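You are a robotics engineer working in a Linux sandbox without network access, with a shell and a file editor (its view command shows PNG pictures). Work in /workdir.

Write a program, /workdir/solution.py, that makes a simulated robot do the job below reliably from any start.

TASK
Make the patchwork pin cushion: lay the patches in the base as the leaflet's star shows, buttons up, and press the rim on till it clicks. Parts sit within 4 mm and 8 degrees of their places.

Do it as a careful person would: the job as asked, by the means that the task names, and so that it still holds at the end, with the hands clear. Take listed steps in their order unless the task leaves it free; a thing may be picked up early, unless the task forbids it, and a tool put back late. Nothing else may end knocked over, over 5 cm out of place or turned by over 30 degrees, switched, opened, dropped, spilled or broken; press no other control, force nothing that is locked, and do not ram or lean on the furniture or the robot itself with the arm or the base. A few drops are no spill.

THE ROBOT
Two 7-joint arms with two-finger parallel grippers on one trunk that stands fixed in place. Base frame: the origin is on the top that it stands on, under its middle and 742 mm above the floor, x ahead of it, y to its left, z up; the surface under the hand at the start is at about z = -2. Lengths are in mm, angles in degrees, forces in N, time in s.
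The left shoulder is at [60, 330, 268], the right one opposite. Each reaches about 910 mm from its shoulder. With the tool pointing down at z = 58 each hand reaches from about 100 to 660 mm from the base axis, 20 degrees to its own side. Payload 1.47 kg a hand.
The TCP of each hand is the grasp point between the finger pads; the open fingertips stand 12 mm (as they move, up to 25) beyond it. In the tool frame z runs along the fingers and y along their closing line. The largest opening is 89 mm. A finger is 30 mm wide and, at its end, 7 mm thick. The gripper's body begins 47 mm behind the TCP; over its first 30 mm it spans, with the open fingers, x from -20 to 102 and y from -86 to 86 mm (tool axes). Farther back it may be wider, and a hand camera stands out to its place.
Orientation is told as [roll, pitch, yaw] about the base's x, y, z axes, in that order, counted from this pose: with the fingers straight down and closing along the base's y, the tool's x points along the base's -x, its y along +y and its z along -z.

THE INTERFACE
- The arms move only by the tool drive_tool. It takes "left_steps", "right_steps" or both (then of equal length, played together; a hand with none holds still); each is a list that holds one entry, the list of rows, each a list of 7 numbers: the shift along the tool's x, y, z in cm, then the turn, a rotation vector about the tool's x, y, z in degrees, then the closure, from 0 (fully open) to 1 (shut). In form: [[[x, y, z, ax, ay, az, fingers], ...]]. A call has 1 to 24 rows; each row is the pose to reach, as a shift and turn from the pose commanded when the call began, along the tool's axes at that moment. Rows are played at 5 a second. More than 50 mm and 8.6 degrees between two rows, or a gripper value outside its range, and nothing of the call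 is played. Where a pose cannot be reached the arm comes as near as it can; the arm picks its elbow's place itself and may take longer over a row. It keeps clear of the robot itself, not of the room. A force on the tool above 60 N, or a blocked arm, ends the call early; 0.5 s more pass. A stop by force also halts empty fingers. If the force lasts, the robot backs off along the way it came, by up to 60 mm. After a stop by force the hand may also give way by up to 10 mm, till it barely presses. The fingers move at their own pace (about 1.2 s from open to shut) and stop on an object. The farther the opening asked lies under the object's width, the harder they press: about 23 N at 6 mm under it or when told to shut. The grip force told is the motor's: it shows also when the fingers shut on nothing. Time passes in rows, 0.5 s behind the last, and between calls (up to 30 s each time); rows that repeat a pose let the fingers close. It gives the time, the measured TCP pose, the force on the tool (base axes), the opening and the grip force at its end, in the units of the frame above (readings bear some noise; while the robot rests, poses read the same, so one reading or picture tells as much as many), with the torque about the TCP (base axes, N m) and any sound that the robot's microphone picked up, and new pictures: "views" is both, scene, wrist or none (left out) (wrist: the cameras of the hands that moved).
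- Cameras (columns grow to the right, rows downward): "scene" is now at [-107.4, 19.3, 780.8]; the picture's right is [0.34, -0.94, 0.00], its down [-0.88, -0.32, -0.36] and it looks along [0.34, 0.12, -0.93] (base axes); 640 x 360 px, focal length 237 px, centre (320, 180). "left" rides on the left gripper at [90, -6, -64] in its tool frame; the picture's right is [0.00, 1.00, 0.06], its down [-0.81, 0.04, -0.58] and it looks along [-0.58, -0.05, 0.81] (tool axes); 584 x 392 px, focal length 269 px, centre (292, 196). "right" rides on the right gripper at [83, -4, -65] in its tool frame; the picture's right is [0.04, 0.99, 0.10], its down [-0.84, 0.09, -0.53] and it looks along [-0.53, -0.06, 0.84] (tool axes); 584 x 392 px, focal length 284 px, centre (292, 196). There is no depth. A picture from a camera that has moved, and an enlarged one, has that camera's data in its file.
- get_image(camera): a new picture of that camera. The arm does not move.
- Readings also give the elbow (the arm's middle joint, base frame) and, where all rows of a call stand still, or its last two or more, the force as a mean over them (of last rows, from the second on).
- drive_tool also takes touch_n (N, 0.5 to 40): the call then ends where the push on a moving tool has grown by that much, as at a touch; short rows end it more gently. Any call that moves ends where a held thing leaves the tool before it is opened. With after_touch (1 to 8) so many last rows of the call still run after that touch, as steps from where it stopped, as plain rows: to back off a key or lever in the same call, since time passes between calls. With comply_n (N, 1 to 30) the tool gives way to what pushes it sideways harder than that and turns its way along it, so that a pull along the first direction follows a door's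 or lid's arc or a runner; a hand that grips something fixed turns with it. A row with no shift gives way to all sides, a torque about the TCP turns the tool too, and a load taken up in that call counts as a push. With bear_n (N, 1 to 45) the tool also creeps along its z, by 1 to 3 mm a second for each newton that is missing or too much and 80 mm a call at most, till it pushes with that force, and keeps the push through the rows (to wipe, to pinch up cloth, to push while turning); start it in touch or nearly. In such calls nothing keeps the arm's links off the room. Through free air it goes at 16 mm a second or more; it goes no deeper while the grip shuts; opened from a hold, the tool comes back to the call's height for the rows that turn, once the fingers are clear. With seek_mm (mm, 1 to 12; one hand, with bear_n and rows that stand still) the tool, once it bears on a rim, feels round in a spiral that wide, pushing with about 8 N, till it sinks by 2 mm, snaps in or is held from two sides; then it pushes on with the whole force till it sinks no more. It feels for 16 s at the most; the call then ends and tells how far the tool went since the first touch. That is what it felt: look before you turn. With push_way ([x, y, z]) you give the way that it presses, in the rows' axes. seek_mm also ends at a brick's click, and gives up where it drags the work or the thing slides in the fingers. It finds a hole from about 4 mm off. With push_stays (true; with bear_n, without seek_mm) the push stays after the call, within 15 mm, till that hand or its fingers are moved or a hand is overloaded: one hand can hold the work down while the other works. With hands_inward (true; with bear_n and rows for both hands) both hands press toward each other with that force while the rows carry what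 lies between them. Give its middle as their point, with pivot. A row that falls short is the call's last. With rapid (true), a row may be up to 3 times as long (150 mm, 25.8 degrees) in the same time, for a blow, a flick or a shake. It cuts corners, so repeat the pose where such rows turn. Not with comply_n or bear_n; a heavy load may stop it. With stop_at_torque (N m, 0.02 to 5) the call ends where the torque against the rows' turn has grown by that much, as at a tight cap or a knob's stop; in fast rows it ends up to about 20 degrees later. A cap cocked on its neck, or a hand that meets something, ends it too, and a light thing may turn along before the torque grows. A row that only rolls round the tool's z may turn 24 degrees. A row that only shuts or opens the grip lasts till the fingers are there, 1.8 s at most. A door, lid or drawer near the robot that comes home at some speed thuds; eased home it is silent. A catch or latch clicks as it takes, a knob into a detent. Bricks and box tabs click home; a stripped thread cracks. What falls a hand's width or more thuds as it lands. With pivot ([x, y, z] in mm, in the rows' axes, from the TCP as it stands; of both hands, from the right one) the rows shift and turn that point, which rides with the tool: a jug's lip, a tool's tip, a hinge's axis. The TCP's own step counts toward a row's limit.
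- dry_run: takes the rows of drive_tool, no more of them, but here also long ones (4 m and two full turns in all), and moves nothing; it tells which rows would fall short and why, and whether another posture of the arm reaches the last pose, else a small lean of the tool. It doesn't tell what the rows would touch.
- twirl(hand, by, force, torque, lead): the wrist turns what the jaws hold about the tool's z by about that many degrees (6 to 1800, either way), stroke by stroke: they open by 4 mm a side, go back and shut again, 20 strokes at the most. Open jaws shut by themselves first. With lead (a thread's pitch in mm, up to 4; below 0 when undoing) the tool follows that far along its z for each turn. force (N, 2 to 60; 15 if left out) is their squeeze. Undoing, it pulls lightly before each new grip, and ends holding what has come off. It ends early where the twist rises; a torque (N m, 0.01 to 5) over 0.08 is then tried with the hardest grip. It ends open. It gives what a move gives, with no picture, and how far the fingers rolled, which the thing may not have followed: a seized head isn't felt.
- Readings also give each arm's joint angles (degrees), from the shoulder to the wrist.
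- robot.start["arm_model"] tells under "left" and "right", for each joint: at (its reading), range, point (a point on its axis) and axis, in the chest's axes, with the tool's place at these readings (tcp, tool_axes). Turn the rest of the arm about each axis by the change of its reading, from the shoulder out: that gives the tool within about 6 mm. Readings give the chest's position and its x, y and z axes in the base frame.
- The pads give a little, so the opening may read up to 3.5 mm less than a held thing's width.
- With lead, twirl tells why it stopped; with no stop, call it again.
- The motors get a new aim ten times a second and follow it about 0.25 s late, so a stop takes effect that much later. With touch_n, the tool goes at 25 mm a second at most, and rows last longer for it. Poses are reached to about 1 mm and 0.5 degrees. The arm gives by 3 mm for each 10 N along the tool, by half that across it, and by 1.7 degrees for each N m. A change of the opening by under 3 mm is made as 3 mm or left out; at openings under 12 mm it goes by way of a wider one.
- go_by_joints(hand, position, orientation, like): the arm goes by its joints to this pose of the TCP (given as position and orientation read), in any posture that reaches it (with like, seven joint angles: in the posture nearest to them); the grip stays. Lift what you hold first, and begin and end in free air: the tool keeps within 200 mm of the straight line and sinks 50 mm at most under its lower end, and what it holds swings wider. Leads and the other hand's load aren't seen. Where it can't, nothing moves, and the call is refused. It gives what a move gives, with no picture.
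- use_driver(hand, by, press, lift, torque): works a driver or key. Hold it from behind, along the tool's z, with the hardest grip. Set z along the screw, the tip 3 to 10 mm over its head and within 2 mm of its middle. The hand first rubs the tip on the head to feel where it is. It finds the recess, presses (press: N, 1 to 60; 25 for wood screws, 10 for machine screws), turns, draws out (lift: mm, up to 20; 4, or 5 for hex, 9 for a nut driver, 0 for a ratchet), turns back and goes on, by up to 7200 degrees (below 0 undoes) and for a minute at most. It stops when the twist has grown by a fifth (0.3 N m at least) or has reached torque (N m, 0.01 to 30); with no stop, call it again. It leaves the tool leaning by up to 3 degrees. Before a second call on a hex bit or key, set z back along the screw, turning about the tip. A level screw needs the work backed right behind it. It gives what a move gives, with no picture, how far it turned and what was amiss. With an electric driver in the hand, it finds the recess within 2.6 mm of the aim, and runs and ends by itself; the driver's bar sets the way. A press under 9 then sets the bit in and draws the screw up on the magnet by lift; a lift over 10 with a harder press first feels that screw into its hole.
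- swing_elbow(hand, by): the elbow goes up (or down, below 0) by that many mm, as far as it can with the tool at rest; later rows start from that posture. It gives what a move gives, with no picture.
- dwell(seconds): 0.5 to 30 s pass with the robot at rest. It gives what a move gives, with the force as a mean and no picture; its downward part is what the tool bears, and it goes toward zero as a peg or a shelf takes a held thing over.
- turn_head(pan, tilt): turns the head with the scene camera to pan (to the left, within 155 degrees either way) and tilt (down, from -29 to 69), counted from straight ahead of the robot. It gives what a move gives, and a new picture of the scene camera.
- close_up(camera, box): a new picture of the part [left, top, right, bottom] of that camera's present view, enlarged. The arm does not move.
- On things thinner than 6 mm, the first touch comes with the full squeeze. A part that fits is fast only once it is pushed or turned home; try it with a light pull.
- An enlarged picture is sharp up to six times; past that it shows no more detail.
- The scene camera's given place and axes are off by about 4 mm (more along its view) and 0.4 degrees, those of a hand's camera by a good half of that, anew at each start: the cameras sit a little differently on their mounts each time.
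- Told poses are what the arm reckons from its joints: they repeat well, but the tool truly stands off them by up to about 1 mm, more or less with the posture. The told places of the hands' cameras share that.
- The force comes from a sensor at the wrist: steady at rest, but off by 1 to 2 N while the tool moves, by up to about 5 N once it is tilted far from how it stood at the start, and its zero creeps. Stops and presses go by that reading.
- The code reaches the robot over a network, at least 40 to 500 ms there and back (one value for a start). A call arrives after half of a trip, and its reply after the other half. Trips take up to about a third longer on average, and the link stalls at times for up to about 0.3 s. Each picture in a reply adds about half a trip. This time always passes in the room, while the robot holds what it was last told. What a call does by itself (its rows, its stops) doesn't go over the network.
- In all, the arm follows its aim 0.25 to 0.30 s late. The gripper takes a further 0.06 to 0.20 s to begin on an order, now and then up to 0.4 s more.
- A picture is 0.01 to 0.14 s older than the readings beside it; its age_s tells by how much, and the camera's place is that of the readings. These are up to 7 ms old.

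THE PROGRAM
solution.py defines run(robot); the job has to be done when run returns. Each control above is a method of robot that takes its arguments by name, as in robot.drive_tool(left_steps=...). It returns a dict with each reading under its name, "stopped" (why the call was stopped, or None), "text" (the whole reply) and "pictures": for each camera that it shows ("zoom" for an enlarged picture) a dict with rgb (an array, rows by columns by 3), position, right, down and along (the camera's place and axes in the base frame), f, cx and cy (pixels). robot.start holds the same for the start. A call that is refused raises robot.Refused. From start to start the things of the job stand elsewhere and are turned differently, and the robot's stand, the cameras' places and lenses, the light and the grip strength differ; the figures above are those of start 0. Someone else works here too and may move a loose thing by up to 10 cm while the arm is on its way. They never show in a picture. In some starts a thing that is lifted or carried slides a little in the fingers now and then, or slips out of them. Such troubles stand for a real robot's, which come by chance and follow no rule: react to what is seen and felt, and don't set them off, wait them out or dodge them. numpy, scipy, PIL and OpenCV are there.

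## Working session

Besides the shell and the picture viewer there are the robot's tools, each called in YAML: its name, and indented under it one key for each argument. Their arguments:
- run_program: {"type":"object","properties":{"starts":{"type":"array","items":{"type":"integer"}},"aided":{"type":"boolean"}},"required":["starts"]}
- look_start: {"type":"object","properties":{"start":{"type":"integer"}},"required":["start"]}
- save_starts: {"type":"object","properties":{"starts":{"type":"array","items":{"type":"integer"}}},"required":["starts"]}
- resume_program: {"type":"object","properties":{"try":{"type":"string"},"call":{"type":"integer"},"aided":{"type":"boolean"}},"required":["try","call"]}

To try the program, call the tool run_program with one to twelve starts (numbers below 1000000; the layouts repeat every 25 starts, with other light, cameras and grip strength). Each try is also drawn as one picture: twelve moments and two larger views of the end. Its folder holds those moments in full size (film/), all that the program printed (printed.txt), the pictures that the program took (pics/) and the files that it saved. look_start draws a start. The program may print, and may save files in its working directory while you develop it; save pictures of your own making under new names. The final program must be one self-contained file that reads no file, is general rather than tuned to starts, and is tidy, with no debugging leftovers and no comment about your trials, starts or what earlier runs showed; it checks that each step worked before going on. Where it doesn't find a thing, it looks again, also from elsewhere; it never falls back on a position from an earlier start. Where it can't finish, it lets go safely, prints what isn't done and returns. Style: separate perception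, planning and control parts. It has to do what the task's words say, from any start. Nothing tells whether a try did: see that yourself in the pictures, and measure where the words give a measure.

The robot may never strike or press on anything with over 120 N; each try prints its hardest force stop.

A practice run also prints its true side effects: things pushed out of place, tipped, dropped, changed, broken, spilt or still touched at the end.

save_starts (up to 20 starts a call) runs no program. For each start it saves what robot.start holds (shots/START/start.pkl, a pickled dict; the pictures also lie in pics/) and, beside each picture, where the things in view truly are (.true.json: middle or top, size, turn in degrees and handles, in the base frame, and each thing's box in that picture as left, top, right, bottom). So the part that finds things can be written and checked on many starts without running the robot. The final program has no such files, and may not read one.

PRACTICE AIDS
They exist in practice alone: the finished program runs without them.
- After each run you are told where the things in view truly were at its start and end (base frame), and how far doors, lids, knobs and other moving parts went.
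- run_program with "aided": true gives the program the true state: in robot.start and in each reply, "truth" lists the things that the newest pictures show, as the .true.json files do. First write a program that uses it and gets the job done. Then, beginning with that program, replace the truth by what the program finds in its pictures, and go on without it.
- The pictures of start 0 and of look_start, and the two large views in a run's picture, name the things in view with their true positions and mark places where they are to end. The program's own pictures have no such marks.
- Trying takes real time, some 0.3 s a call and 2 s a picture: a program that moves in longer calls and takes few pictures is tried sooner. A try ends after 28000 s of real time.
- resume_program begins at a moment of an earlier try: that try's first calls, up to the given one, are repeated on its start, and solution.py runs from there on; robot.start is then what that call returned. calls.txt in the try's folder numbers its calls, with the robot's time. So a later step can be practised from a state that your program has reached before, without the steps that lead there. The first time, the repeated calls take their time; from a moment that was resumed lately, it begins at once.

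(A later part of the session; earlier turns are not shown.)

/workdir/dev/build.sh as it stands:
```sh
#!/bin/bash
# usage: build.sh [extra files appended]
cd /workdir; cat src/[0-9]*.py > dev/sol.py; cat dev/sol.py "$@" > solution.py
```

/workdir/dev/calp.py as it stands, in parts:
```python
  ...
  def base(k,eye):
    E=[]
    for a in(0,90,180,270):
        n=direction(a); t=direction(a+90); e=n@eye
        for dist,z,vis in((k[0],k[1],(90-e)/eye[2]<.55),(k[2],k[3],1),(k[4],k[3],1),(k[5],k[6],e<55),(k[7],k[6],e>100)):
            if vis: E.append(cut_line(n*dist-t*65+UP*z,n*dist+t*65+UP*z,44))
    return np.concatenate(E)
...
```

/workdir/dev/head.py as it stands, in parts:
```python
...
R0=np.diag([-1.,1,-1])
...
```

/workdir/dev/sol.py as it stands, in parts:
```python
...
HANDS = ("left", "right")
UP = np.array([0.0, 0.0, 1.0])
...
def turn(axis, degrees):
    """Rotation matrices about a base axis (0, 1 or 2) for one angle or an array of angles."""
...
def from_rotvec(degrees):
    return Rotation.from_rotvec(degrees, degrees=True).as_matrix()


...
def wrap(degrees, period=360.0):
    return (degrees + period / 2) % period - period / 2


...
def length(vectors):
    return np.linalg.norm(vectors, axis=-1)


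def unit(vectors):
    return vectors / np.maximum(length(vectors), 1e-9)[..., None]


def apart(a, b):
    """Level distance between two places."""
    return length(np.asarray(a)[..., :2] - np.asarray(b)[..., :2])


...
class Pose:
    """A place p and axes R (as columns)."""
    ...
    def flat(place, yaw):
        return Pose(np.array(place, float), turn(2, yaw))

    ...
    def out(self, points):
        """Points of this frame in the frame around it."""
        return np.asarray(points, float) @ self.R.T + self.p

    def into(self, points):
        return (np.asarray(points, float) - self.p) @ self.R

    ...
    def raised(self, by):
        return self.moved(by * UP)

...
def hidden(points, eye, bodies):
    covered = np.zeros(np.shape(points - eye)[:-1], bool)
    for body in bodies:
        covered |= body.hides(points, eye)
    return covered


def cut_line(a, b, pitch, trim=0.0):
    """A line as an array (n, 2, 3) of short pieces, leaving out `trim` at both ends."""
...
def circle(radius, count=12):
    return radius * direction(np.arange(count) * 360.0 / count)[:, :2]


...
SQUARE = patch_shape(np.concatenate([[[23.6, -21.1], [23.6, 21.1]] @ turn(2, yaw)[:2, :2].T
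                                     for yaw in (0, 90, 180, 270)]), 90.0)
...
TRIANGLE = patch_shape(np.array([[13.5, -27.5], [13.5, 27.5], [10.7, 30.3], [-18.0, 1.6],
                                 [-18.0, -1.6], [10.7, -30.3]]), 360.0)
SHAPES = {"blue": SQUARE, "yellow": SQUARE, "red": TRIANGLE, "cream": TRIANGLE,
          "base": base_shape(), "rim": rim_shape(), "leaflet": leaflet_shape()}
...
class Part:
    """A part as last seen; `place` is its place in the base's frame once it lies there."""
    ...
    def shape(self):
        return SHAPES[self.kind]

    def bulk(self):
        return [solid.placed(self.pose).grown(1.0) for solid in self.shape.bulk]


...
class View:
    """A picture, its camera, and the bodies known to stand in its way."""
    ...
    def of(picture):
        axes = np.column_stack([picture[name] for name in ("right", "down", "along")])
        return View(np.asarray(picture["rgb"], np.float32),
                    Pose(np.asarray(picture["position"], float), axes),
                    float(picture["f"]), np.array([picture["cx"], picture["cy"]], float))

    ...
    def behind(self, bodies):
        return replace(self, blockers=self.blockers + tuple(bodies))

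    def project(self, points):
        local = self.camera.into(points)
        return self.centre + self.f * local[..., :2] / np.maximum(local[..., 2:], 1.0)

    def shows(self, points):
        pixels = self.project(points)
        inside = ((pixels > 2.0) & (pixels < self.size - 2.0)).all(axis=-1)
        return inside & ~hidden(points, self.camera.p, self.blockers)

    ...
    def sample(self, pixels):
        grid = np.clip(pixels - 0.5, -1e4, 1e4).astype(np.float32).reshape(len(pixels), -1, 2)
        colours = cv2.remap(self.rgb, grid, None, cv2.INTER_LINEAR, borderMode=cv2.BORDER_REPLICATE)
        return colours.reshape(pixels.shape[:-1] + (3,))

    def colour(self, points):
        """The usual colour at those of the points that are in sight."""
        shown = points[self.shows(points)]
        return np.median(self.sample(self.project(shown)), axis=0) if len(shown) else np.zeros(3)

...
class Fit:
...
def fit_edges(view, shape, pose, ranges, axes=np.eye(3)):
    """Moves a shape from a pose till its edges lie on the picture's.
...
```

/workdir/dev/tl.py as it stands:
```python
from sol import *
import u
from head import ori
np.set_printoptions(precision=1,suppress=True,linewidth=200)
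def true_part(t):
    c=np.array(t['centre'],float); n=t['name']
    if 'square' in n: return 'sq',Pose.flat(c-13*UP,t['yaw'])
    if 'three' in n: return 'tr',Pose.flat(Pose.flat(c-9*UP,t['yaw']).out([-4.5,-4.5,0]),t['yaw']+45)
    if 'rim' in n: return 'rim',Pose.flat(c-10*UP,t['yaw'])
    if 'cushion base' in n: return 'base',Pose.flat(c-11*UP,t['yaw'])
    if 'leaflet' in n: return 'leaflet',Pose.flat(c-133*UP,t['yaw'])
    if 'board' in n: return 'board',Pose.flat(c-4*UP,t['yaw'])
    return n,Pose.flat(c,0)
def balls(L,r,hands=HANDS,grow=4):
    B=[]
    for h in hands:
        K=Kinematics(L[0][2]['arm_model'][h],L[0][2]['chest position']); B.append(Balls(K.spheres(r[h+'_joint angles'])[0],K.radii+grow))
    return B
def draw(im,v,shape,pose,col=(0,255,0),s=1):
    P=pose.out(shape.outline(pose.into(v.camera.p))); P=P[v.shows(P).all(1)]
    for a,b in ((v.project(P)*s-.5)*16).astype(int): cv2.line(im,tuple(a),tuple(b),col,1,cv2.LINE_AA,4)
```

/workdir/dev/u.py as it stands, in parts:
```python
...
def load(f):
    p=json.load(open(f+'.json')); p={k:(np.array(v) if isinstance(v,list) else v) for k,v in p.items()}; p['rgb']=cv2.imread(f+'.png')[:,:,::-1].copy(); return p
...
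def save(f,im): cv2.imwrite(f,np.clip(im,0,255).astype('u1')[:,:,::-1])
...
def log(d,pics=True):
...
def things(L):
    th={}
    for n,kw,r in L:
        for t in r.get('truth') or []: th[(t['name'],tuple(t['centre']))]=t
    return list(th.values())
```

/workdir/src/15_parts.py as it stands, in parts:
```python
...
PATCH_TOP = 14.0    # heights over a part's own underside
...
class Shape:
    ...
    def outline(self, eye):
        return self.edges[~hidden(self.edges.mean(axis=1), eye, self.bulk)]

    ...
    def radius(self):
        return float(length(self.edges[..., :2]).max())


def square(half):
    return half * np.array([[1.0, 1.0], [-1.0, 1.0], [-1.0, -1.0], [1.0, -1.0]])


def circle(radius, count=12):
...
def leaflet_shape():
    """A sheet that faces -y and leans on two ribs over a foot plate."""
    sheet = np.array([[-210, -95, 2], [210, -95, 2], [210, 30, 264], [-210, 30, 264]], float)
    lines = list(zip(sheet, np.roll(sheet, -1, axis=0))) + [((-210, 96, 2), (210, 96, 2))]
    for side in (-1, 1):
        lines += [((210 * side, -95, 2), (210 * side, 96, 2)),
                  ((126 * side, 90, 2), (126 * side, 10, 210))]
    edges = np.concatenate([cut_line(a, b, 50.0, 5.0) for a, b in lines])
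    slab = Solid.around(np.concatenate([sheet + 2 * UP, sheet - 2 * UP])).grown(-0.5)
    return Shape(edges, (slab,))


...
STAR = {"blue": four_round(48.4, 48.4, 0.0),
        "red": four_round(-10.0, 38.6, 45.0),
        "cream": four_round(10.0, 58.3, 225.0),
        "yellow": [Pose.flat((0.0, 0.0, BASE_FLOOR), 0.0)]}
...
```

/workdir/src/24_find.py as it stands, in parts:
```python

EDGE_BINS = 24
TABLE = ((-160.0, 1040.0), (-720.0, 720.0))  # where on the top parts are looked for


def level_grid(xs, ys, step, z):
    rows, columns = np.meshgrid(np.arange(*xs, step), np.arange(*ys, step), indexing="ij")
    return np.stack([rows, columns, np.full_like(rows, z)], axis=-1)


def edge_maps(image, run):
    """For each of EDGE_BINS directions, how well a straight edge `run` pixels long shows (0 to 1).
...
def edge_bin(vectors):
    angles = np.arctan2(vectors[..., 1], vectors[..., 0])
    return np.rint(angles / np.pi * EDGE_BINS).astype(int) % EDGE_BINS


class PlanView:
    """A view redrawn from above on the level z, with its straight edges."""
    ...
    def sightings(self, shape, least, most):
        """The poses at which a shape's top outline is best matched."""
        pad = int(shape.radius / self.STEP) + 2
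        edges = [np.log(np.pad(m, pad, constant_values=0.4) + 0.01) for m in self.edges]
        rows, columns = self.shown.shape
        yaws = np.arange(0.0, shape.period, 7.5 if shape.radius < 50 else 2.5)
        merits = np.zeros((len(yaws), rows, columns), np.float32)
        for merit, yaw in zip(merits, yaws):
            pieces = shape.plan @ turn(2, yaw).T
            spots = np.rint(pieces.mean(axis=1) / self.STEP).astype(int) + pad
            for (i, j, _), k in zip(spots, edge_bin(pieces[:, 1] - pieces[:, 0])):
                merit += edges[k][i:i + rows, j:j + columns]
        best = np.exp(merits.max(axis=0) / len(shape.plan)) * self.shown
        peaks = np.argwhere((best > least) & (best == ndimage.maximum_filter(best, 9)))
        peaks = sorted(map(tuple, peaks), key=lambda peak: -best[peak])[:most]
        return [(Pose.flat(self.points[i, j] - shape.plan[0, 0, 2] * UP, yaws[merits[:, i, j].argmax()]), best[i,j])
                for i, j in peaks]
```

```bash
cd /workdir && python - <<'E'
s=open('src/24_find.py').read()
i=s.index('        peaks = sorted(map')
s=s[:i]+'''        peaks = sorted(map(tuple, peaks), key=lambda peak: -best[peak])[:most]
        return [Fit(Pose.flat(self.points[i, j], yaws[merits[:, i, j].argmax()])
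                    .raised(-shape.plan[0, 0, 2]), float(best[i, j]), 1.0) for i, j in peaks]


def has_colour(kind, rgb):
    red, green, blue = np.moveaxis(rgb, -1, 0)
    if kind == "blue":
        return (blue > 1.15 * red) & (blue > 1.1 * green)
    if kind == "red":
        return (green < 0.52 * red) & (blue < 0.65 * red)
    if kind == "yellow":
        return (green > 0.58 * red) & (green < 1.05 * red) & (blue < 0.56 * green)
    if kind == "cream":
        return (green > 0.74 * red) & (green < 1.2 * red) & (blue > 0.62 * green) & (blue < 1.12 * red)
    return (green > 0.45 * red) & (green < 0.88 * red) & (blue < 0.68 * red) & (blue < green)


def colour_share(view, kind, pose):
    """The share of a part's visible face that has the colour of its kind."""
    face = pose.out(SHAPES[kind].face)
    face = face[view.shows(face)]
    return float(has_colour(kind, view.sample(view.project(face))).mean()) if len(face) else 0.0


def stands_out(view, shape, pose):
    """How clearly a patch differs from what lies round it, 0 to 1."""
    inside = view.colour(pose.out(shape.face))
    around = view.sample(view.project(pose.out(shape.face * [2.2, 2.2, 0.5])))
    return float(np.minimum(length(around - inside) / (0.15 * length(inside) + 1.0), 1.0).mean())
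'''
open('src/24_find.py','w').write(s)
E
dev/build.sh; cat > dev/t1.py <<'E'
from tl import *
import time,sys,pickle
R=[]
for s in map(int,sys.argv[1:]):
    L=u.log(f'../runs/006_start{s}'); T=[true_part(t) for t in u.things(L)]; r=L[4][2]
    if not any(k=='base' for k,p in T):
        b=[p for k,p in T if k=='board']
        if b: T.append(('base',b[0]@Pose.flat([0,-45,8],0)))
    for i in [4,5,6,7,8,9,10,11,13,14,16]:
        B=balls(L,r,HANDS if i<11 else ())+[b for k,p in T if k=='leaflet' for b in Part('leaflet',p).bulk()]
        v=View.of(list(L[i][2]['pictures'].values())[0]).behind(B)
        g=level_grid(*TABLE,20,10); g=g[v.shows(g)&(apart(g,v.camera.p)<1.6*v.camera.p[2])]; pv=PlanView(v,14,*[(g[:,k].min()-20,g[:,k].max()+20) for k in(0,1)])
        for name,sh,kinds in (('sq',SQUARE,('blue','yellow')),('tr',TRIANGLE,('red','cream')),('base',SHAPES['base'],('base','rim'))):
            if i==4 and sh.radius<50: continue
            for rank,F in enumerate(pv.sightings(sh,.6,25 if sh.radius<50 else 3)):
                for kind in kinds:
                    if colour_share(v,kind,F.pose)<.5: continue
                    f=fit_edges(v,SHAPES[kind],F.pose,[4,4,.1,0,0,6] if sh.radius<50 else [5,5,10,2,2,2])
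                    hit=[(j,k) for j,(k,p) in enumerate(T) if (k==name or k=='rim' and name=='base') and apart(p.p,f.pose.p)<35 and abs(wrap(p.yaw-f.pose.yaw,sh.period))<12]
                    R.append((s,i,kind,hit[0] if hit else None,f.pose.p[:2].round(),round(F.score,2),round(f.score,2),round(f.seen,2),round(colour_share(v,kind,f.pose),2),round(stands_out(v,sh,f.pose),2),v.colour(f.pose.out(SHAPES[kind].face)).round()))
    print(s,'missed',[(k,p.p[:2].round()) for j,(k,p) in enumerate(T) if k in('sq','tr','base','rim') and not any(e[0]==s and e[3]==(j,k) for e in R)])
pickle.dump(R,open(f'/tmp/R{sys.argv[1]}.pkl','wb'))
E
cd dev; export OMP_NUM_THREADS=1; python t1.py 0 1 2 3 4 5 & python t1.py 6 7 8 9 10 11; wait; cat > t2.py <<'E'
import pickle
R=pickle.load(open('/tmp/R0.pkl','rb'))+pickle.load(open('/tmp/R6.pkl','rb'))
sc=lambda e:e[5]*min(1,e[8]/.8)*e[9]**.5*e[7]**.5
for kind in('blue','yellow','red','cream'):
    G={}
    for e in R:
        if e[2]==kind and e[3]: G.setdefault((e[0],e[3]),[]).append(e)
    print(kind,len(G))
    for e in sorted((max(g,key=sc) for g in G.values()),key=sc)[:4]: print('  +',*e,round(sc(e),2))
    for e in sorted([e for e in R if e[2]==kind and not e[3]],key=sc)[::-1][:7]: print('  -',*e,round(sc(e),2))
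for s in range(12):
    print(s,[(t,k,max([(round(e[6]*e[7]**.5,2),e[1]) for e in R if e[0]==s and e[2]==k and (e[3][1] if e[3] else None)==t],default=0)) for t in('base','rim',None) for k in('base','rim')])
E
python t2.py
```

```text
6 missed []
7 missed []
8 missed []
9 missed []
10 missed []
11 missed []
0 missed []
1 missed []
2 missed []
3 missed []
4 missed []
5 missed []
blue 48
  + 4 11 blue (4, 'sq') [270. 388.] 0.7 0.5 1.0 0.67 1.0 [59. 64. 54.] 0.59
  + 11 14 blue (1, 'sq') [ 292. -435.] 0.79 0.57 1.0 0.75 1.0 [ 55.  73. 103.] 0.74
  + 3 11 blue (1, 'sq') [292. 394.] 0.81 0.64 1.0 1.0 1.0 [57. 76. 98.] 0.81
  + 10 5 blue (3, 'sq') [  -2. -221.] 0.83 0.59 1.0 1.0 1.0 [ 58.  79. 120.] 0.83
  - 11 9 blue None [ 869. -353.] 0.86 0.54 1.0 1.0 1.0 [ 64.  83. 127.] 0.86
  - 6 14 blue None [ 442. -303.] 0.71 0.58 1.0 0.9 1.0 [60. 79. 99.] 0.71
  - 2 6 blue None [ -5. -20.] 0.62 0.34 1.0 0.92 0.95 [62. 61. 75.] 0.6
  - 2 5 blue None [ -1. -11.] 0.62 0.26 1.0 0.79 0.92 [61. 60. 71.] 0.59
  - 2 6 blue None [-5. -8.] 0.62 0.27 1.0 0.81 0.88 [62. 61. 73.] 0.58
  - 5 14 blue None [ 110. -235.] 0.8 0.48 1.0 0.58 1.0 [60. 63. 72.] 0.58
  - 2 6 blue None [-3.  1.] 0.61 0.31 1.0 0.88 0.89 [60. 60. 71.] 0.58
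yellow 12
  + 2 8 yellow (0, 'sq') [467. 122.] 0.92 0.67 1.0 1.0 1.0 [212. 170.  34.] 0.92
  + 9 8 yellow (0, 'sq') [413. 195.] 0.92 0.71 1.0 1.0 1.0 [203. 159.  29.] 0.92
  + 1 8 yellow (0, 'sq') [467.  29.] 0.93 0.72 1.0 0.92 1.0 [164. 115.  45.] 0.93
  + 4 8 yellow (0, 'sq') [414. 230.] 0.93 0.72 1.0 0.92 1.0 [141. 106.  39.] 0.93
  - 9 9 yellow None [598.  25.] 0.69 0.35 1.0 0.98 0.88 [147. 101.  55.] 0.65
  - 9 9 yellow None [618.  21.] 0.66 0.36 1.0 0.88 0.93 [143.  98.  51.] 0.64
  - 6 9 yellow None [623. -59.] 0.65 0.35 1.0 0.92 0.95 [140.  96.  47.] 0.63
  - 5 11 yellow None [265. 206.] 0.7 0.42 1.0 0.75 0.93 [138.  98.  53.] 0.63
  - 0 11 yellow None [207. 203.] 0.69 0.49 1.0 0.98 0.82 [122.  82.  41.] 0.62
  - 9 10 yellow None [619.  22.] 0.64 0.35 1.0 0.9 0.92 [146. 100.  53.] 0.61
  - 6 10 yellow None [645.  46.] 0.61 0.29 1.0 0.94 0.93 [108.  74.  38.] 0.59
red 48
  + 5 13 red (5, 'tr') [292. 410.] 0.82 0.54 1.0 0.93 1.0 [120.  45.  46.] 0.82
  + 10 5 red (6, 'tr') [ 180. -198.] 0.82 0.61 1.0 0.85 1.0 [142.  59.  48.] 0.82
  + 2 10 red (6, 'tr') [687. 109.] 0.83 0.62 1.0 0.88 1.0 [167.  61.  38.] 0.83
  + 6 10 red (6, 'tr') [676. 131.] 0.83 0.63 1.0 0.85 1.0 [156.  60.  43.] 0.83
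  - 8 13 red None [358. 406.] 0.79 0.4 1.0 0.78 1.0 [123.  59.  37.] 0.77
  - 2 14 red None [ 257. -287.] 0.79 0.58 1.0 0.78 0.99 [118.  49.  32.] 0.77
  - 6 14 red None [ 561. -265.] 0.76 0.6 1.0 0.97 1.0 [93. 32. 25.] 0.76
  - 7 9 red None [ 609. -235.] 0.76 0.52 1.0 0.82 0.98 [97. 33. 19.] 0.75
  - 2 16 red None [ 249. -283.] 0.75 0.46 1.0 0.78 0.98 [106.  41.  22.] 0.72
  - 11 16 red None [ 200. -282.] 0.72 0.36 1.0 0.8 0.99 [115.  48.  35.] 0.72
  - 10 13 red None [444. 335.] 0.75 0.55 0.95 0.87 0.94 [150.  62.  49.] 0.71
cream 51
  + 5 10 cream (7, 'tr') [528. 487.] 0.67 0.4 0.79 0.55 0.76 [115.  86.  74.] 0.36
  + 2 10 cream (6, 'tr') [671. 112.] 0.73 0.39 1.0 0.47 1.0 [77. 55. 42.] 0.43
  + 9 10 cream (6, 'tr') [634. 208.] 0.73 0.44 1.0 0.47 1.0 [82. 57. 48.] 0.43
  + 1 7 cream (9, 'tr') [ 337. -400.] 0.81 0.59 0.82 1.0 0.94 [137. 124. 118.] 0.71
  - 0 16 cream None [ 113. -395.] 0.87 0.42 1.0 1.0 1.0 [91. 92. 94.] 0.87
  - 0 13 cream None [115. 400.] 0.87 0.45 1.0 1.0 0.98 [68. 62. 61.] 0.86
  - 10 16 cream None [ 109. -402.] 0.86 0.41 1.0 1.0 1.0 [74. 73. 68.] 0.86
  - 5 16 cream None [ 101. -397.] 0.86 0.32 1.0 1.0 1.0 [86. 78. 70.] 0.86
  - 6 14 cream None [ 130. -304.] 0.88 0.51 1.0 0.88 0.95 [54. 47. 41.] 0.86
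  - 8 13 cream None [103. 402.] 0.86 0.39 1.0 1.0 0.99 [61. 60. 56.] 0.86
  - 3 16 cream None [ 112. -399.] 0.86 0.39 1.0 1.0 0.99 [92. 93. 96.] 0.86
0 [('base', 'base', (0.71, 8)), ('base', 'rim', (0.69, 4)), ('rim', 'base', (0.6, 4)), ('rim', 'rim', (0.77, 4)), (None, 'base', (0.51, 14)), (None, 'rim', (0.61, 14))]
1 [('base', 'base', (0.79, 7)), ('base', 'rim', (0.67, 4)), ('rim', 'base', (0.66, 4)), ('rim', 'rim', (0.82, 14)), (None, 'base', 0), (None, 'rim', 0)]
2 [('base', 'base', (0.67, 4)), ('base', 'rim', (0.6, 4)), ('rim', 'base', (0.63, 4)), ('rim', 'rim', (0.85, 8)), (None, 'base', (0.49, 14)), (None, 'rim', (0.48, 14))]
3 [('base', 'base', (0.77, 8)), ('base', 'rim', (0.62, 4)), ('rim', 'base', (0.64, 4)), ('rim', 'rim', (0.78, 7)), (None, 'base', (0.51, 14)), (None, 'rim', (0.5, 14))]
4 [('base', 'base', (0.76, 8)), ('base', 'rim', (0.54, 8)), ('rim', 'base', (0.63, 4)), ('rim', 'rim', (0.78, 4)), (None, 'base', 0), (None, 'rim', 0)]
5 [('base', 'base', (0.73, 8)), ('base', 'rim', (0.67, 8)), ('rim', 'base', (0.56, 4)), ('rim', 'rim', (0.78, 4)), (None, 'base', (0.48, 14)), (None, 'rim', (0.53, 14))]
6 [('base', 'base', (0.65, 4)), ('base', 'rim', (0.52, 4)), ('rim', 'base', (0.58, 11)), ('rim', 'rim', (0.83, 4)), (None, 'base', 0), (None, 'rim', 0)]
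7 [('base', 'base', (0.68, 4)), ('base', 'rim', (0.69, 4)), ('rim', 'base', (0.58, 4)), ('rim', 'rim', (0.79, 8)), (None, 'base', (0.45, 14)), (None, 'rim', (0.47, 14))]
8 [('base', 'base', (0.73, 8)), ('base', 'rim', (0.58, 4)), ('rim', 'base', (0.62, 4)), ('rim', 'rim', (0.84, 4)), (None, 'base', 0), (None, 'rim', 0)]
9 [('base', 'base', (0.67, 4)), ('base', 'rim', (0.61, 4)), ('rim', 'base', (0.63, 4)), ('rim', 'rim', (0.84, 4)), (None, 'base', 0), (None, 'rim', 0)]
10 [('base', 'base', (0.73, 4)), ('base', 'rim', (0.66, 4)), ('rim', 'base', (0.59, 4)), ('rim', 'rim', (0.77, 4)), (None, 'base', 0), (None, 'rim', 0)]
11 [('base', 'base', (0.79, 7)), ('base', 'rim', (0.71, 4)), ('rim', 'base', (0.7, 4)), ('rim', 'rim', (0.86, 4)), (None, 'base', 0), (None, 'rim', 0)]
```

```bash
cd /workdir && python - <<'E'
s=open('src/24_find.py').read()
i=s.index('def stands_out')
s=s[:i]+'''def rate_patch(view, kind, sighting):
    """A patch of this kind at a sighting, scored by its outline, colour and contrast."""
    shape = SHAPES[kind]
    fit = fit_edges(view, shape, sighting.pose, (4, 4, 0, 0, 0, 6))
    inside = view.colour(fit.pose.out(shape.face))
    around = view.sample(view.project(fit.pose.out(shape.face * [2.2, 2.2, 0.5])))
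    contrast = np.minimum(length(around - inside) / (0.15 * length(inside) + 1.0), 1.0).mean()
    score = (0.75 * sighting.score + 0.35 * fit.score) * np.sqrt(contrast * fit.seen)
    score *= min(1.0, colour_share(view, kind, fit.pose) / 0.7)
    if kind == "cream":
        score *= min(1.0, inside[2] / max(np.percentile(around[:, 2], 75), 1.0)) ** 2
    return Part(kind, fit.pose, float(score))


def rate_frame(view, kind, sighting):
    """The base or the rim at a sighting; wood in the middle speaks for the base."""
    shape = SHAPES[kind]
    fit = fit_edges(view, shape, sighting.pose, (6, 6, 10, 2, 2, 2))
    wood = unit(view.colour(fit.pose.out(shape.face)))
    middle = unit(view.sample(view.project(fit.pose.out(0.5 * shape.face))))
    wooden = (length(middle - wood) < 0.09).mean()
    return Part(kind, fit.pose, float(fit.score * fit.seen + (0.2 if kind == "base" else -0.2) * wooden
                                      + 0.05))


def find_parts(view, kinds, z, area):
    """All likely parts of these kinds that lie at about the height z among the points `area`."""
    spans = [(area[:, axis].min() - 30.0, area[:, axis].max() + 30.0) for axis in (0, 1)]
    plan = PlanView(view, z + PATCH_TOP, *spans)
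    parts = []
    for kind in kinds:
        rate, most = (rate_patch, 25) if kind in STAR else (rate_frame, 3)
        parts += [rate(view, kind, sighting) for sighting in plan.sightings(SHAPES[kind], 0.6, most)
                  if colour_share(view, kind, sighting.pose) > 0.4]
    return distinct([part for part in parts if part.score > LIKELY])


def overlap(a, b):
    """Whether two sightings can only be one and the same thing."""
    if (a.kind in STAR) != (b.kind in STAR):
        return False
    return apart(a.pose.p, b.pose.p) < a.shape.core + b.shape.core


def distinct(parts):
    kept = []
    for part in sorted(parts, key=lambda part: -part.score):
        if not any(overlap(part, other) for other in kept):
            kept.append(part)
    return kept


def find_leaflet(view, z):
    """The leaflet's best pose in a view of the whole table."""
    shape = SHAPES["leaflet"]
    edges = np.array([cv2.blur(cv2.dilate(m, np.ones((3, 3))), (3, 3)) for m in edge_maps(view.rgb, 15)])
    places = level_grid((100.0, 900.0), (-500.0, 500.0), 10.0, z).reshape(-1, 1, 3)
    pieces, limit = shape.edges[::2], view.size - 1
    tries = []
    for yaw in np.arange(0.0, 360.0, 3.0):
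        axes = turn(2, yaw)
        ends = view.project(places[:, :, None] + pieces @ axes.T)
        runs = ends[:, :, 1] - ends[:, :, 0]
        spots = np.clip(ends[:, :, 0] + runs / 2, 0, limit).astype(int)
        found = edges[edge_bin(runs[..., ::-1]), spots[..., 1], spots[..., 0]]
        weights = np.minimum(length(runs), 12.0)
        weights *= ~hidden(pieces.mean(axis=1), (view.camera.p - places) @ axes, shape.bulk)
        merits = (weights * np.log(found + 0.05)).sum(axis=1) / weights.sum(axis=1)
        tries += [(merits[i], Pose(places[i, 0], axes)) for i in np.argsort(-merits)[:3]]
    tries.sort(key=lambda entry: -entry[0])
    return [(m,fit_edges(view, shape, pose, (12, 12, 6, 0, 0, 3))) for m, pose in tries[:60]]
'''
s=s.replace('EDGE_BINS = 24\n','EDGE_BINS = 24\nLIKELY = 0.68  # the score from which a sighting counts\n')
open('src/24_find.py','w').write(s)
s=open('src/15_parts.py').read()
s=s.replace('''        return float(length(self.edges[..., :2]).max())
''','''        return float(length(self.edges[..., :2]).max())

    @property
    def core(self):
        """A radius that lies wholly inside the outline."""
        return 0.5 * self.radius * (0.75 if self.period > 90.0 else 1.3)
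''')
open('src/15_parts.py','w').write(s)
E
dev/build.sh; cat > dev/t3.py <<'E'
from tl import *
import time,sys,pickle
for s in map(int,sys.argv[1:]):
    L=u.log(f'../runs/006_start{s}'); T=[p for k,p in map(true_part,u.things(L)) if k=='leaflet']; r=L[4][2]
    v=View.of(r['pictures']['scene']).behind(balls(L,r)); t0=time.time()
    F=find_leaflet(v,-3); ref=T[0] if T else max(F,key=lambda e:e[1].score*e[1].seen)[1].pose
    ok=[apart(f.pose.p,ref.p)<40 and abs(wrap(f.pose.yaw-ref.yaw))<6 for m,f in F]
    d=lambda c:[(i,round(np.exp(F[i][0]),2),round(F[i][1].score,2),round(F[i][1].seen,2),ref.into(F[i][1].pose.p),round(wrap(F[i][1].pose.yaw-ref.yaw),1)) for i in sorted([i for i in range(len(F)) if ok[i]==c],key=lambda i:-F[i][1].score*F[i][1].seen)[:1]]
    print(s,round(time.time()-t0,1),len(T),ok.index(True) if True in ok else None,d(True),d(False))
E
cd dev; export OMP_NUM_THREADS=1; python t3.py 0 1 2 3 4 5 & python t3.py 6 7 8 9 10 11; wait
```

```text
0 7.7 1 0 [(5, np.float64(0.85), 0.65, 1.0, array([ 4.8, 30.9,  2.5]), -0.1)] [(13, np.float64(0.81), 0.61, 1.0, array([ 5.2, 67.6, -4.2]), 2.0)]
1 7.5 1 0 [(9, np.float64(0.86), 0.7, 1.0, array([17.5, 34.5,  6. ]), -1.9)] [(5, np.float64(0.87), 0.71, 1.0, array([18. , 38. ,  3.7]), -2.0)]
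2 8.0 1 0 [(6, np.float64(0.75), 0.63, 1.0, array([-5.3,  2.1,  3.9]), -0.2)] [(12, np.float64(0.73), 0.54, 1.0, array([87.1, 48.1,  4.6]), 176.9)]
3 7.8 1 0 [(9, np.float64(0.81), 0.62, 1.0, array([ 5.3, 32.3, -3.1]), 2.1)] [(20, np.float64(0.79), 0.58, 1.0, array([11.9, -4. ,  1. ]), -9.0)]
4 7.4 1 0 [(6, np.float64(0.85), 0.68, 1.0, array([ 7.6, 27.8,  5.6]), -0.9)] [(17, np.float64(0.82), 0.58, 1.0, array([ 2.4, -5.1,  5.3]), -6.4)]
5 7.4 1 0 [(1, np.float64(0.87), 0.68, 1.0, array([-6. , 25. ,  2.5]), -0.6)] [(17, np.float64(0.79), 0.61, 1.0, array([-10.3,  40.8,  -3.5]), 3.6)]
6 7.8 1 7 [(7, np.float64(0.73), 0.53, 1.0, array([-2.1, -1.4,  3.2]), 0.1)] [(2, np.float64(0.74), 0.65, 1.0, array([   2.5, -165.2,    1.1]), 179.5)]
7 7.5 1 0 [(3, np.float64(0.82), 0.74, 1.0, array([ 3.8, -9.3,  2.8]), 0.0)] [(18, np.float64(0.71), 0.49, 1.0, array([108. ,  76.1,  -0.3]), -179.7)]
8 8.0 1 None [] [(3, np.float64(0.83), 0.68, 1.0, array([-2.1, 50.8,  3.3]), -4.7)]
9 7.7 1 2 [(20, np.float64(0.7), 0.56, 1.0, array([-1.9, -3.3,  0.7]), 0.0)] [(11, np.float64(0.72), 0.53, 1.0, array([  29.8, -167.1,    3.9]), 173.9)]
10 7.4 1 0 [(1, np.float64(0.87), 0.7, 1.0, array([-6.3, 22.9,  5.9]), 0.8)] [(19, np.float64(0.79), 0.58, 1.0, array([-6.1, 14.8,  1.2]), -10.7)]
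11 7.4 1 0 [(13, np.float64(0.74), 0.64, 1.0, array([-7.9, -0.9,  4.5]), -0.6)] [(32, np.float64(0.71), 0.54, 1.0, array([  42.2, -214.3,    2. ]), 93.7)]
```

```bash
cd /workdir/dev && cat > t4.py <<'E'
from tl import *
ims=[]
for s,i in((0,4),(8,4),(6,4),(9,4),(11,4),(2,4),(0,11),(6,11),(6,14),(11,11),(8,11),(9,14)):
    L=u.log(f'../runs/006_start{s}'); T=[p for k,p in map(true_part,u.things(L)) if k=='leaflet'][0]
    v=View.of(list(L[i][2]['pictures'].values())[0]); im=cv2.resize(v.rgb,None,fx=2,fy=2,interpolation=cv2.INTER_CUBIC).clip(0,255).astype('u1')
    P=T.out(SHAPES['leaflet'].outline(T.into(v.camera.p)))
    for q in v.project(P[:,0])*2: cv2.circle(im,tuple(q.astype(int)),1,(0,255,0),-1)
    c=(v.project(T.out([0,0,130]))*2).astype(int); im=np.pad(im,((400,400),(400,400),(0,0))); c=np.clip(c,[220,170],v.size*2-[220,170]).astype(int)+400
    ims.append(im[c[1]-170:c[1]+170,c[0]-220:c[0]+220])
u.save('m.png',np.vstack([np.hstack(ims[i:i+4]) for i in(0,4,8)]))
E
python t4.py
```

```text
(no output)
```

View /workdir/dev/m.png

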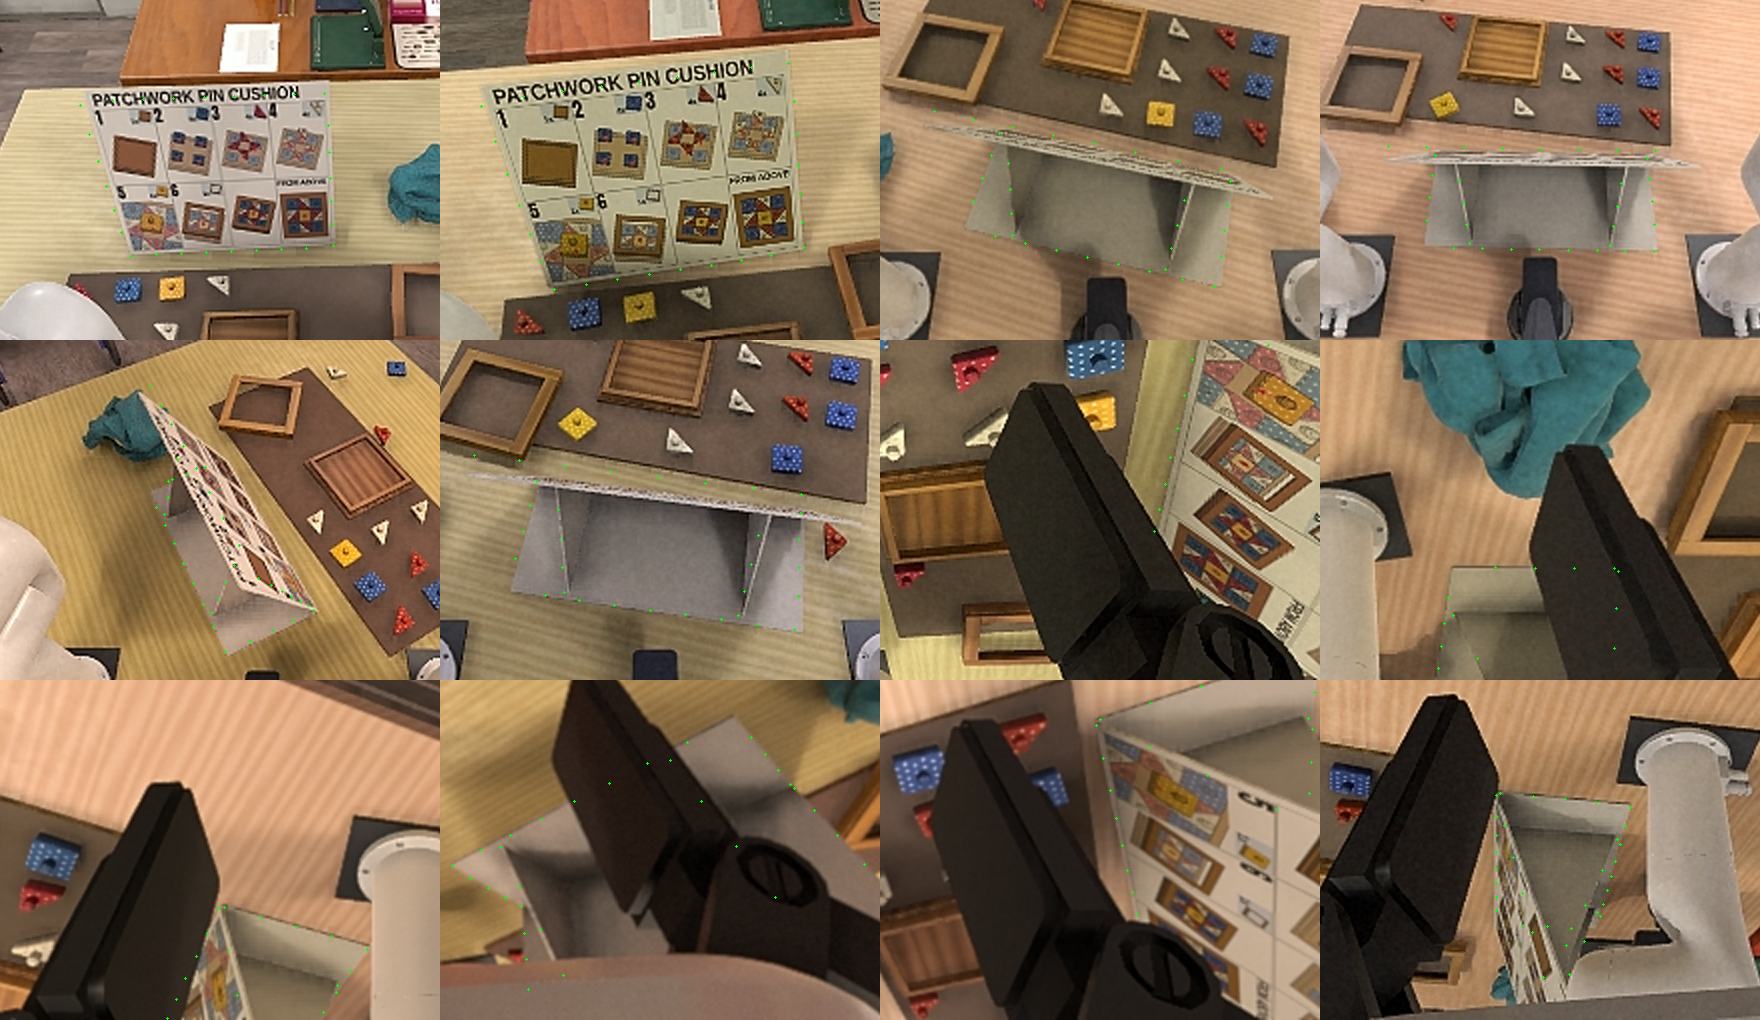

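```bash
cd /workdir/dev && cat > t5.py <<'E'
from tl import *
import pickle
from scipy.optimize import least_squares
R=pickle.load(open('/tmp/R0.pkl','rb'))+pickle.load(open('/tmp/R6.pkl','rb'))
D=[]
for s in range(12):
    L=u.log(f'../runs/006_start{s}'); T=[true_part(t) for t in u.things(L)]; lf=[p for k,p in T if k=='leaflet'][0]
    v=View.of(L[4][2]['pictures']['scene'])
    E=[e for e in R if e[0]==s and 5<=e[1]<=10 and e[3] and e[5]>.82 and e[3][1] in('sq','tr')]
    px=v.project(np.array([[*e[4],14] for e in E])); W=np.array([T[e[3][0]][1].p+12*UP for e in E])
    cam=lambda x:Pose(v.camera.p+x[:3],from_rotvec(x[3:])@v.camera.R)
    x=least_squares(lambda x:np.r_[(replace(v,camera=cam(x)).project(W)-px).ravel()/.3,x[:3]/5,x[3:]/.4],np.zeros(6),loss='soft_l1').x; print(s,x.round(1))
    for i in range(5,11):
        w=replace(View.of(L[i][2]['pictures']['zoom']),camera=cam(x)); g=cv2.GaussianBlur(w.rgb,(0,0),1.5)
        D.append((lf,replace(w,rgb=cv2.Sobel(g,-1,1,0)),replace(w,rgb=cv2.Sobel(g,-1,0,1))))
def sc(lines):
    t=0;n=0
    for lf,gx,gy in D:
        P=lf.out(np.concatenate([cut_line(a,b,12) for a,b in lines])); P=P[gx.shows(P).all(1)]
        if len(P)==0: continue
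        e=gx.project(P); a=unit(e[:,1]-e[:,0]); m=length(gx.sample(e[:,0])*a[:,1:]-gy.sample(e[:,0])*a[:,:1]); o=length(gx.sample(e[:,0])*a[:,:1]+gy.sample(e[:,0])*a[:,1:]); t+=(m/(m+15+4*o)).sum(); n+=len(m)
    return t/n
def best(f,*G): print(sorted([(round(float(sc(f(*k))),3),k) for k in itertools.product(*G)])[::-1][:4])
best(lambda y,z:[((-190,y,z),(190,y,z))],range(10,60,3),range(245,290,3))
best(lambda y,z:[((-190,y,z),(190,y,z))],range(-104,-70,2),range(0,12,3))
best(lambda w,y,yb:[((k*w,yb,4),(k*w,y,264)) for k in(-1,1)],range(190,214,2),range(24,48,4),(-94,-90,-86))
best(lambda w,y,yb:[((k*w,yb,4),(k*w,y,180)) for k in(-1,1)],range(114,134,2),range(0,48,6),(96,90,84))
E
python t5.py
```

```text
0 [-1.6 -0.5 -7.1  0.5 -0.1 -0. ]
1 [-6.3 -4.9  0.6 -0.   0.3  0.6]
2 [-0.8  0.1  0.4  0.3 -0.   0.2]
3 [-2.9  1.7  0.6 -0.1 -0.4  0.4]
4 [-0.2 -4.7 -8.   0.5 -0.1  0.2]
5 [-5.5 -2.4 -0.4 -0.2 -0.2 -0.1]
6 [ 0.6  4.  -3.1  0.1  0.2 -0.2]
7 [-4.2 -1.6 -0.8 -0.1  0.1  0.1]
8 [-3.5 -1.7 -1.8  0.  -0.1 -0. ]
9 [-6.1  0.1  2.5  0.1 -0.2  0. ]
10 [-1.3 -4.  -9.4  0.1 -0.3 -0.3]
11 [-0.   2.9  3.4  0.  -0.3  0.3]
[(0.681, (58, 263)), (0.669, (58, 266)), (0.547, (55, 257)), (0.547, (34, 281))]
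[(0.725, (-96, 6)), (0.68, (-94, 6)), (0.678, (-92, 3)), (0.678, (-94, 3))]
[(0.519, (210, 44, -90)), (0.519, (210, 44, -94)), (0.513, (210, 44, -86)), (0.505, (210, 40, -90))]
[(0.419, (124, 36, 90)), (0.409, (124, 36, 84)), (0.404, (124, 42, 84)), (0.391, (122, 42, 96))]
```

```bash
cd /workdir && sed -i 's/\[210, 30, 264\], \[-210, 30, 264\]/[210, 57, 264], [-210, 57, 264]/; s/((126 \* side, 90, 2), (126 \* side, 10, 210))/((124 * side, 89, 3), (124 * side, 27, 210))/; s/\[\[-210, -95, 2\], \[210, -95, 2\]/[[-210, -95, 4], [210, -95, 4]/' src/15_parts.py && dev/build.sh && cd dev && export OMP_NUM_THREADS=1; python t3.py 0 1 2 3 4 5 & python t3.py 6 7 8 9 10 11; wait
```

```text
0 7.6 1 0 [(3, np.float64(0.85), 0.7, 1.0, array([ 6.5, 10.8, -2.2]), -0.8)] [(14, np.float64(0.79), 0.6, 1.0, array([ 0.5, 22.4, -0.2]), -7.0)]
1 7.8 1 0 [(3, np.float64(0.9), 0.79, 1.0, array([6.3, 4.7, 8.2]), -1.6)] [(17, np.float64(0.8), 0.63, 1.0, array([10.8, 24.7,  4.8]), -7.2)]
2 7.9 1 0 [(5, np.float64(0.75), 0.72, 1.0, array([-5.4,  1.7,  1.6]), -0.2)] [(9, np.float64(0.73), 0.54, 1.0, array([  43.3, -234.3,    7.6]), -4.2)]
3 8.0 1 0 [(9, np.float64(0.82), 0.64, 1.0, array([ 7. , 12.3, -6.9]), 1.5)] [(35, np.float64(0.76), 0.57, 1.0, array([ -3.1, 108.7,   3. ]), 171.2)]
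4 7.9 1 0 [(0, np.float64(0.9), 0.79, 1.0, array([ 4.6, -3.9,  9. ]), 0.2)] [(30, np.float64(0.77), 0.59, 1.0, array([10.6, 61.7,  7.1]), 164.7)]
5 7.7 1 0 [(4, np.float64(0.88), 0.79, 1.0, array([-6.7, -0.4,  1.4]), -0.4)] [(12, np.float64(0.81), 0.56, 1.0, array([-10.3,  18.6,  -2.4]), -7.2)]
6 7.7 1 0 [(3, np.float64(0.74), 0.65, 1.0, array([-2.6, -1.1,  2.1]), 0.1)] [(25, np.float64(0.68), 0.49, 1.0, array([86.9, 70.1,  6.2]), 179.0)]
7 8.0 1 0 [(0, np.float64(0.81), 0.7, 0.97, array([  4.2, -10.1,   1.4]), 0.1)] [(2, np.float64(0.78), 0.57, 1.0, array([ 200.9, -236.9,   -0.9]), -0.1)]
8 8.1 1 0 [(0, np.float64(0.82), 0.66, 1.0, array([ 2.1, 25.5,  2.5]), -2.5)] [(8, np.float64(0.81), 0.62, 1.0, array([-3.6, 43.4,  4.1]), -3.9)]
9 7.9 1 0 [(15, np.float64(0.72), 0.69, 1.0, array([-1.9, -3.1, -0.5]), -0.1)] [(20, np.float64(0.69), 0.52, 1.0, array([  34.9, -144.8,    0.3]), 173.7)]
10 7.9 1 0 [(7, np.float64(0.86), 0.8, 1.0, array([-7.5, -3.8,  5.9]), 0.7)] [(49, np.float64(0.73), 0.58, 1.0, array([-2.6, 57.8,  1.5]), 169.7)]
11 7.7 1 0 [(18, np.float64(0.73), 0.73, 1.0, array([-7.6, -0.5,  3.2]), -0.3)] [(23, np.float64(0.72), 0.57, 1.0, array([99.1, -1.7,  3.8]), -1.0)]
```

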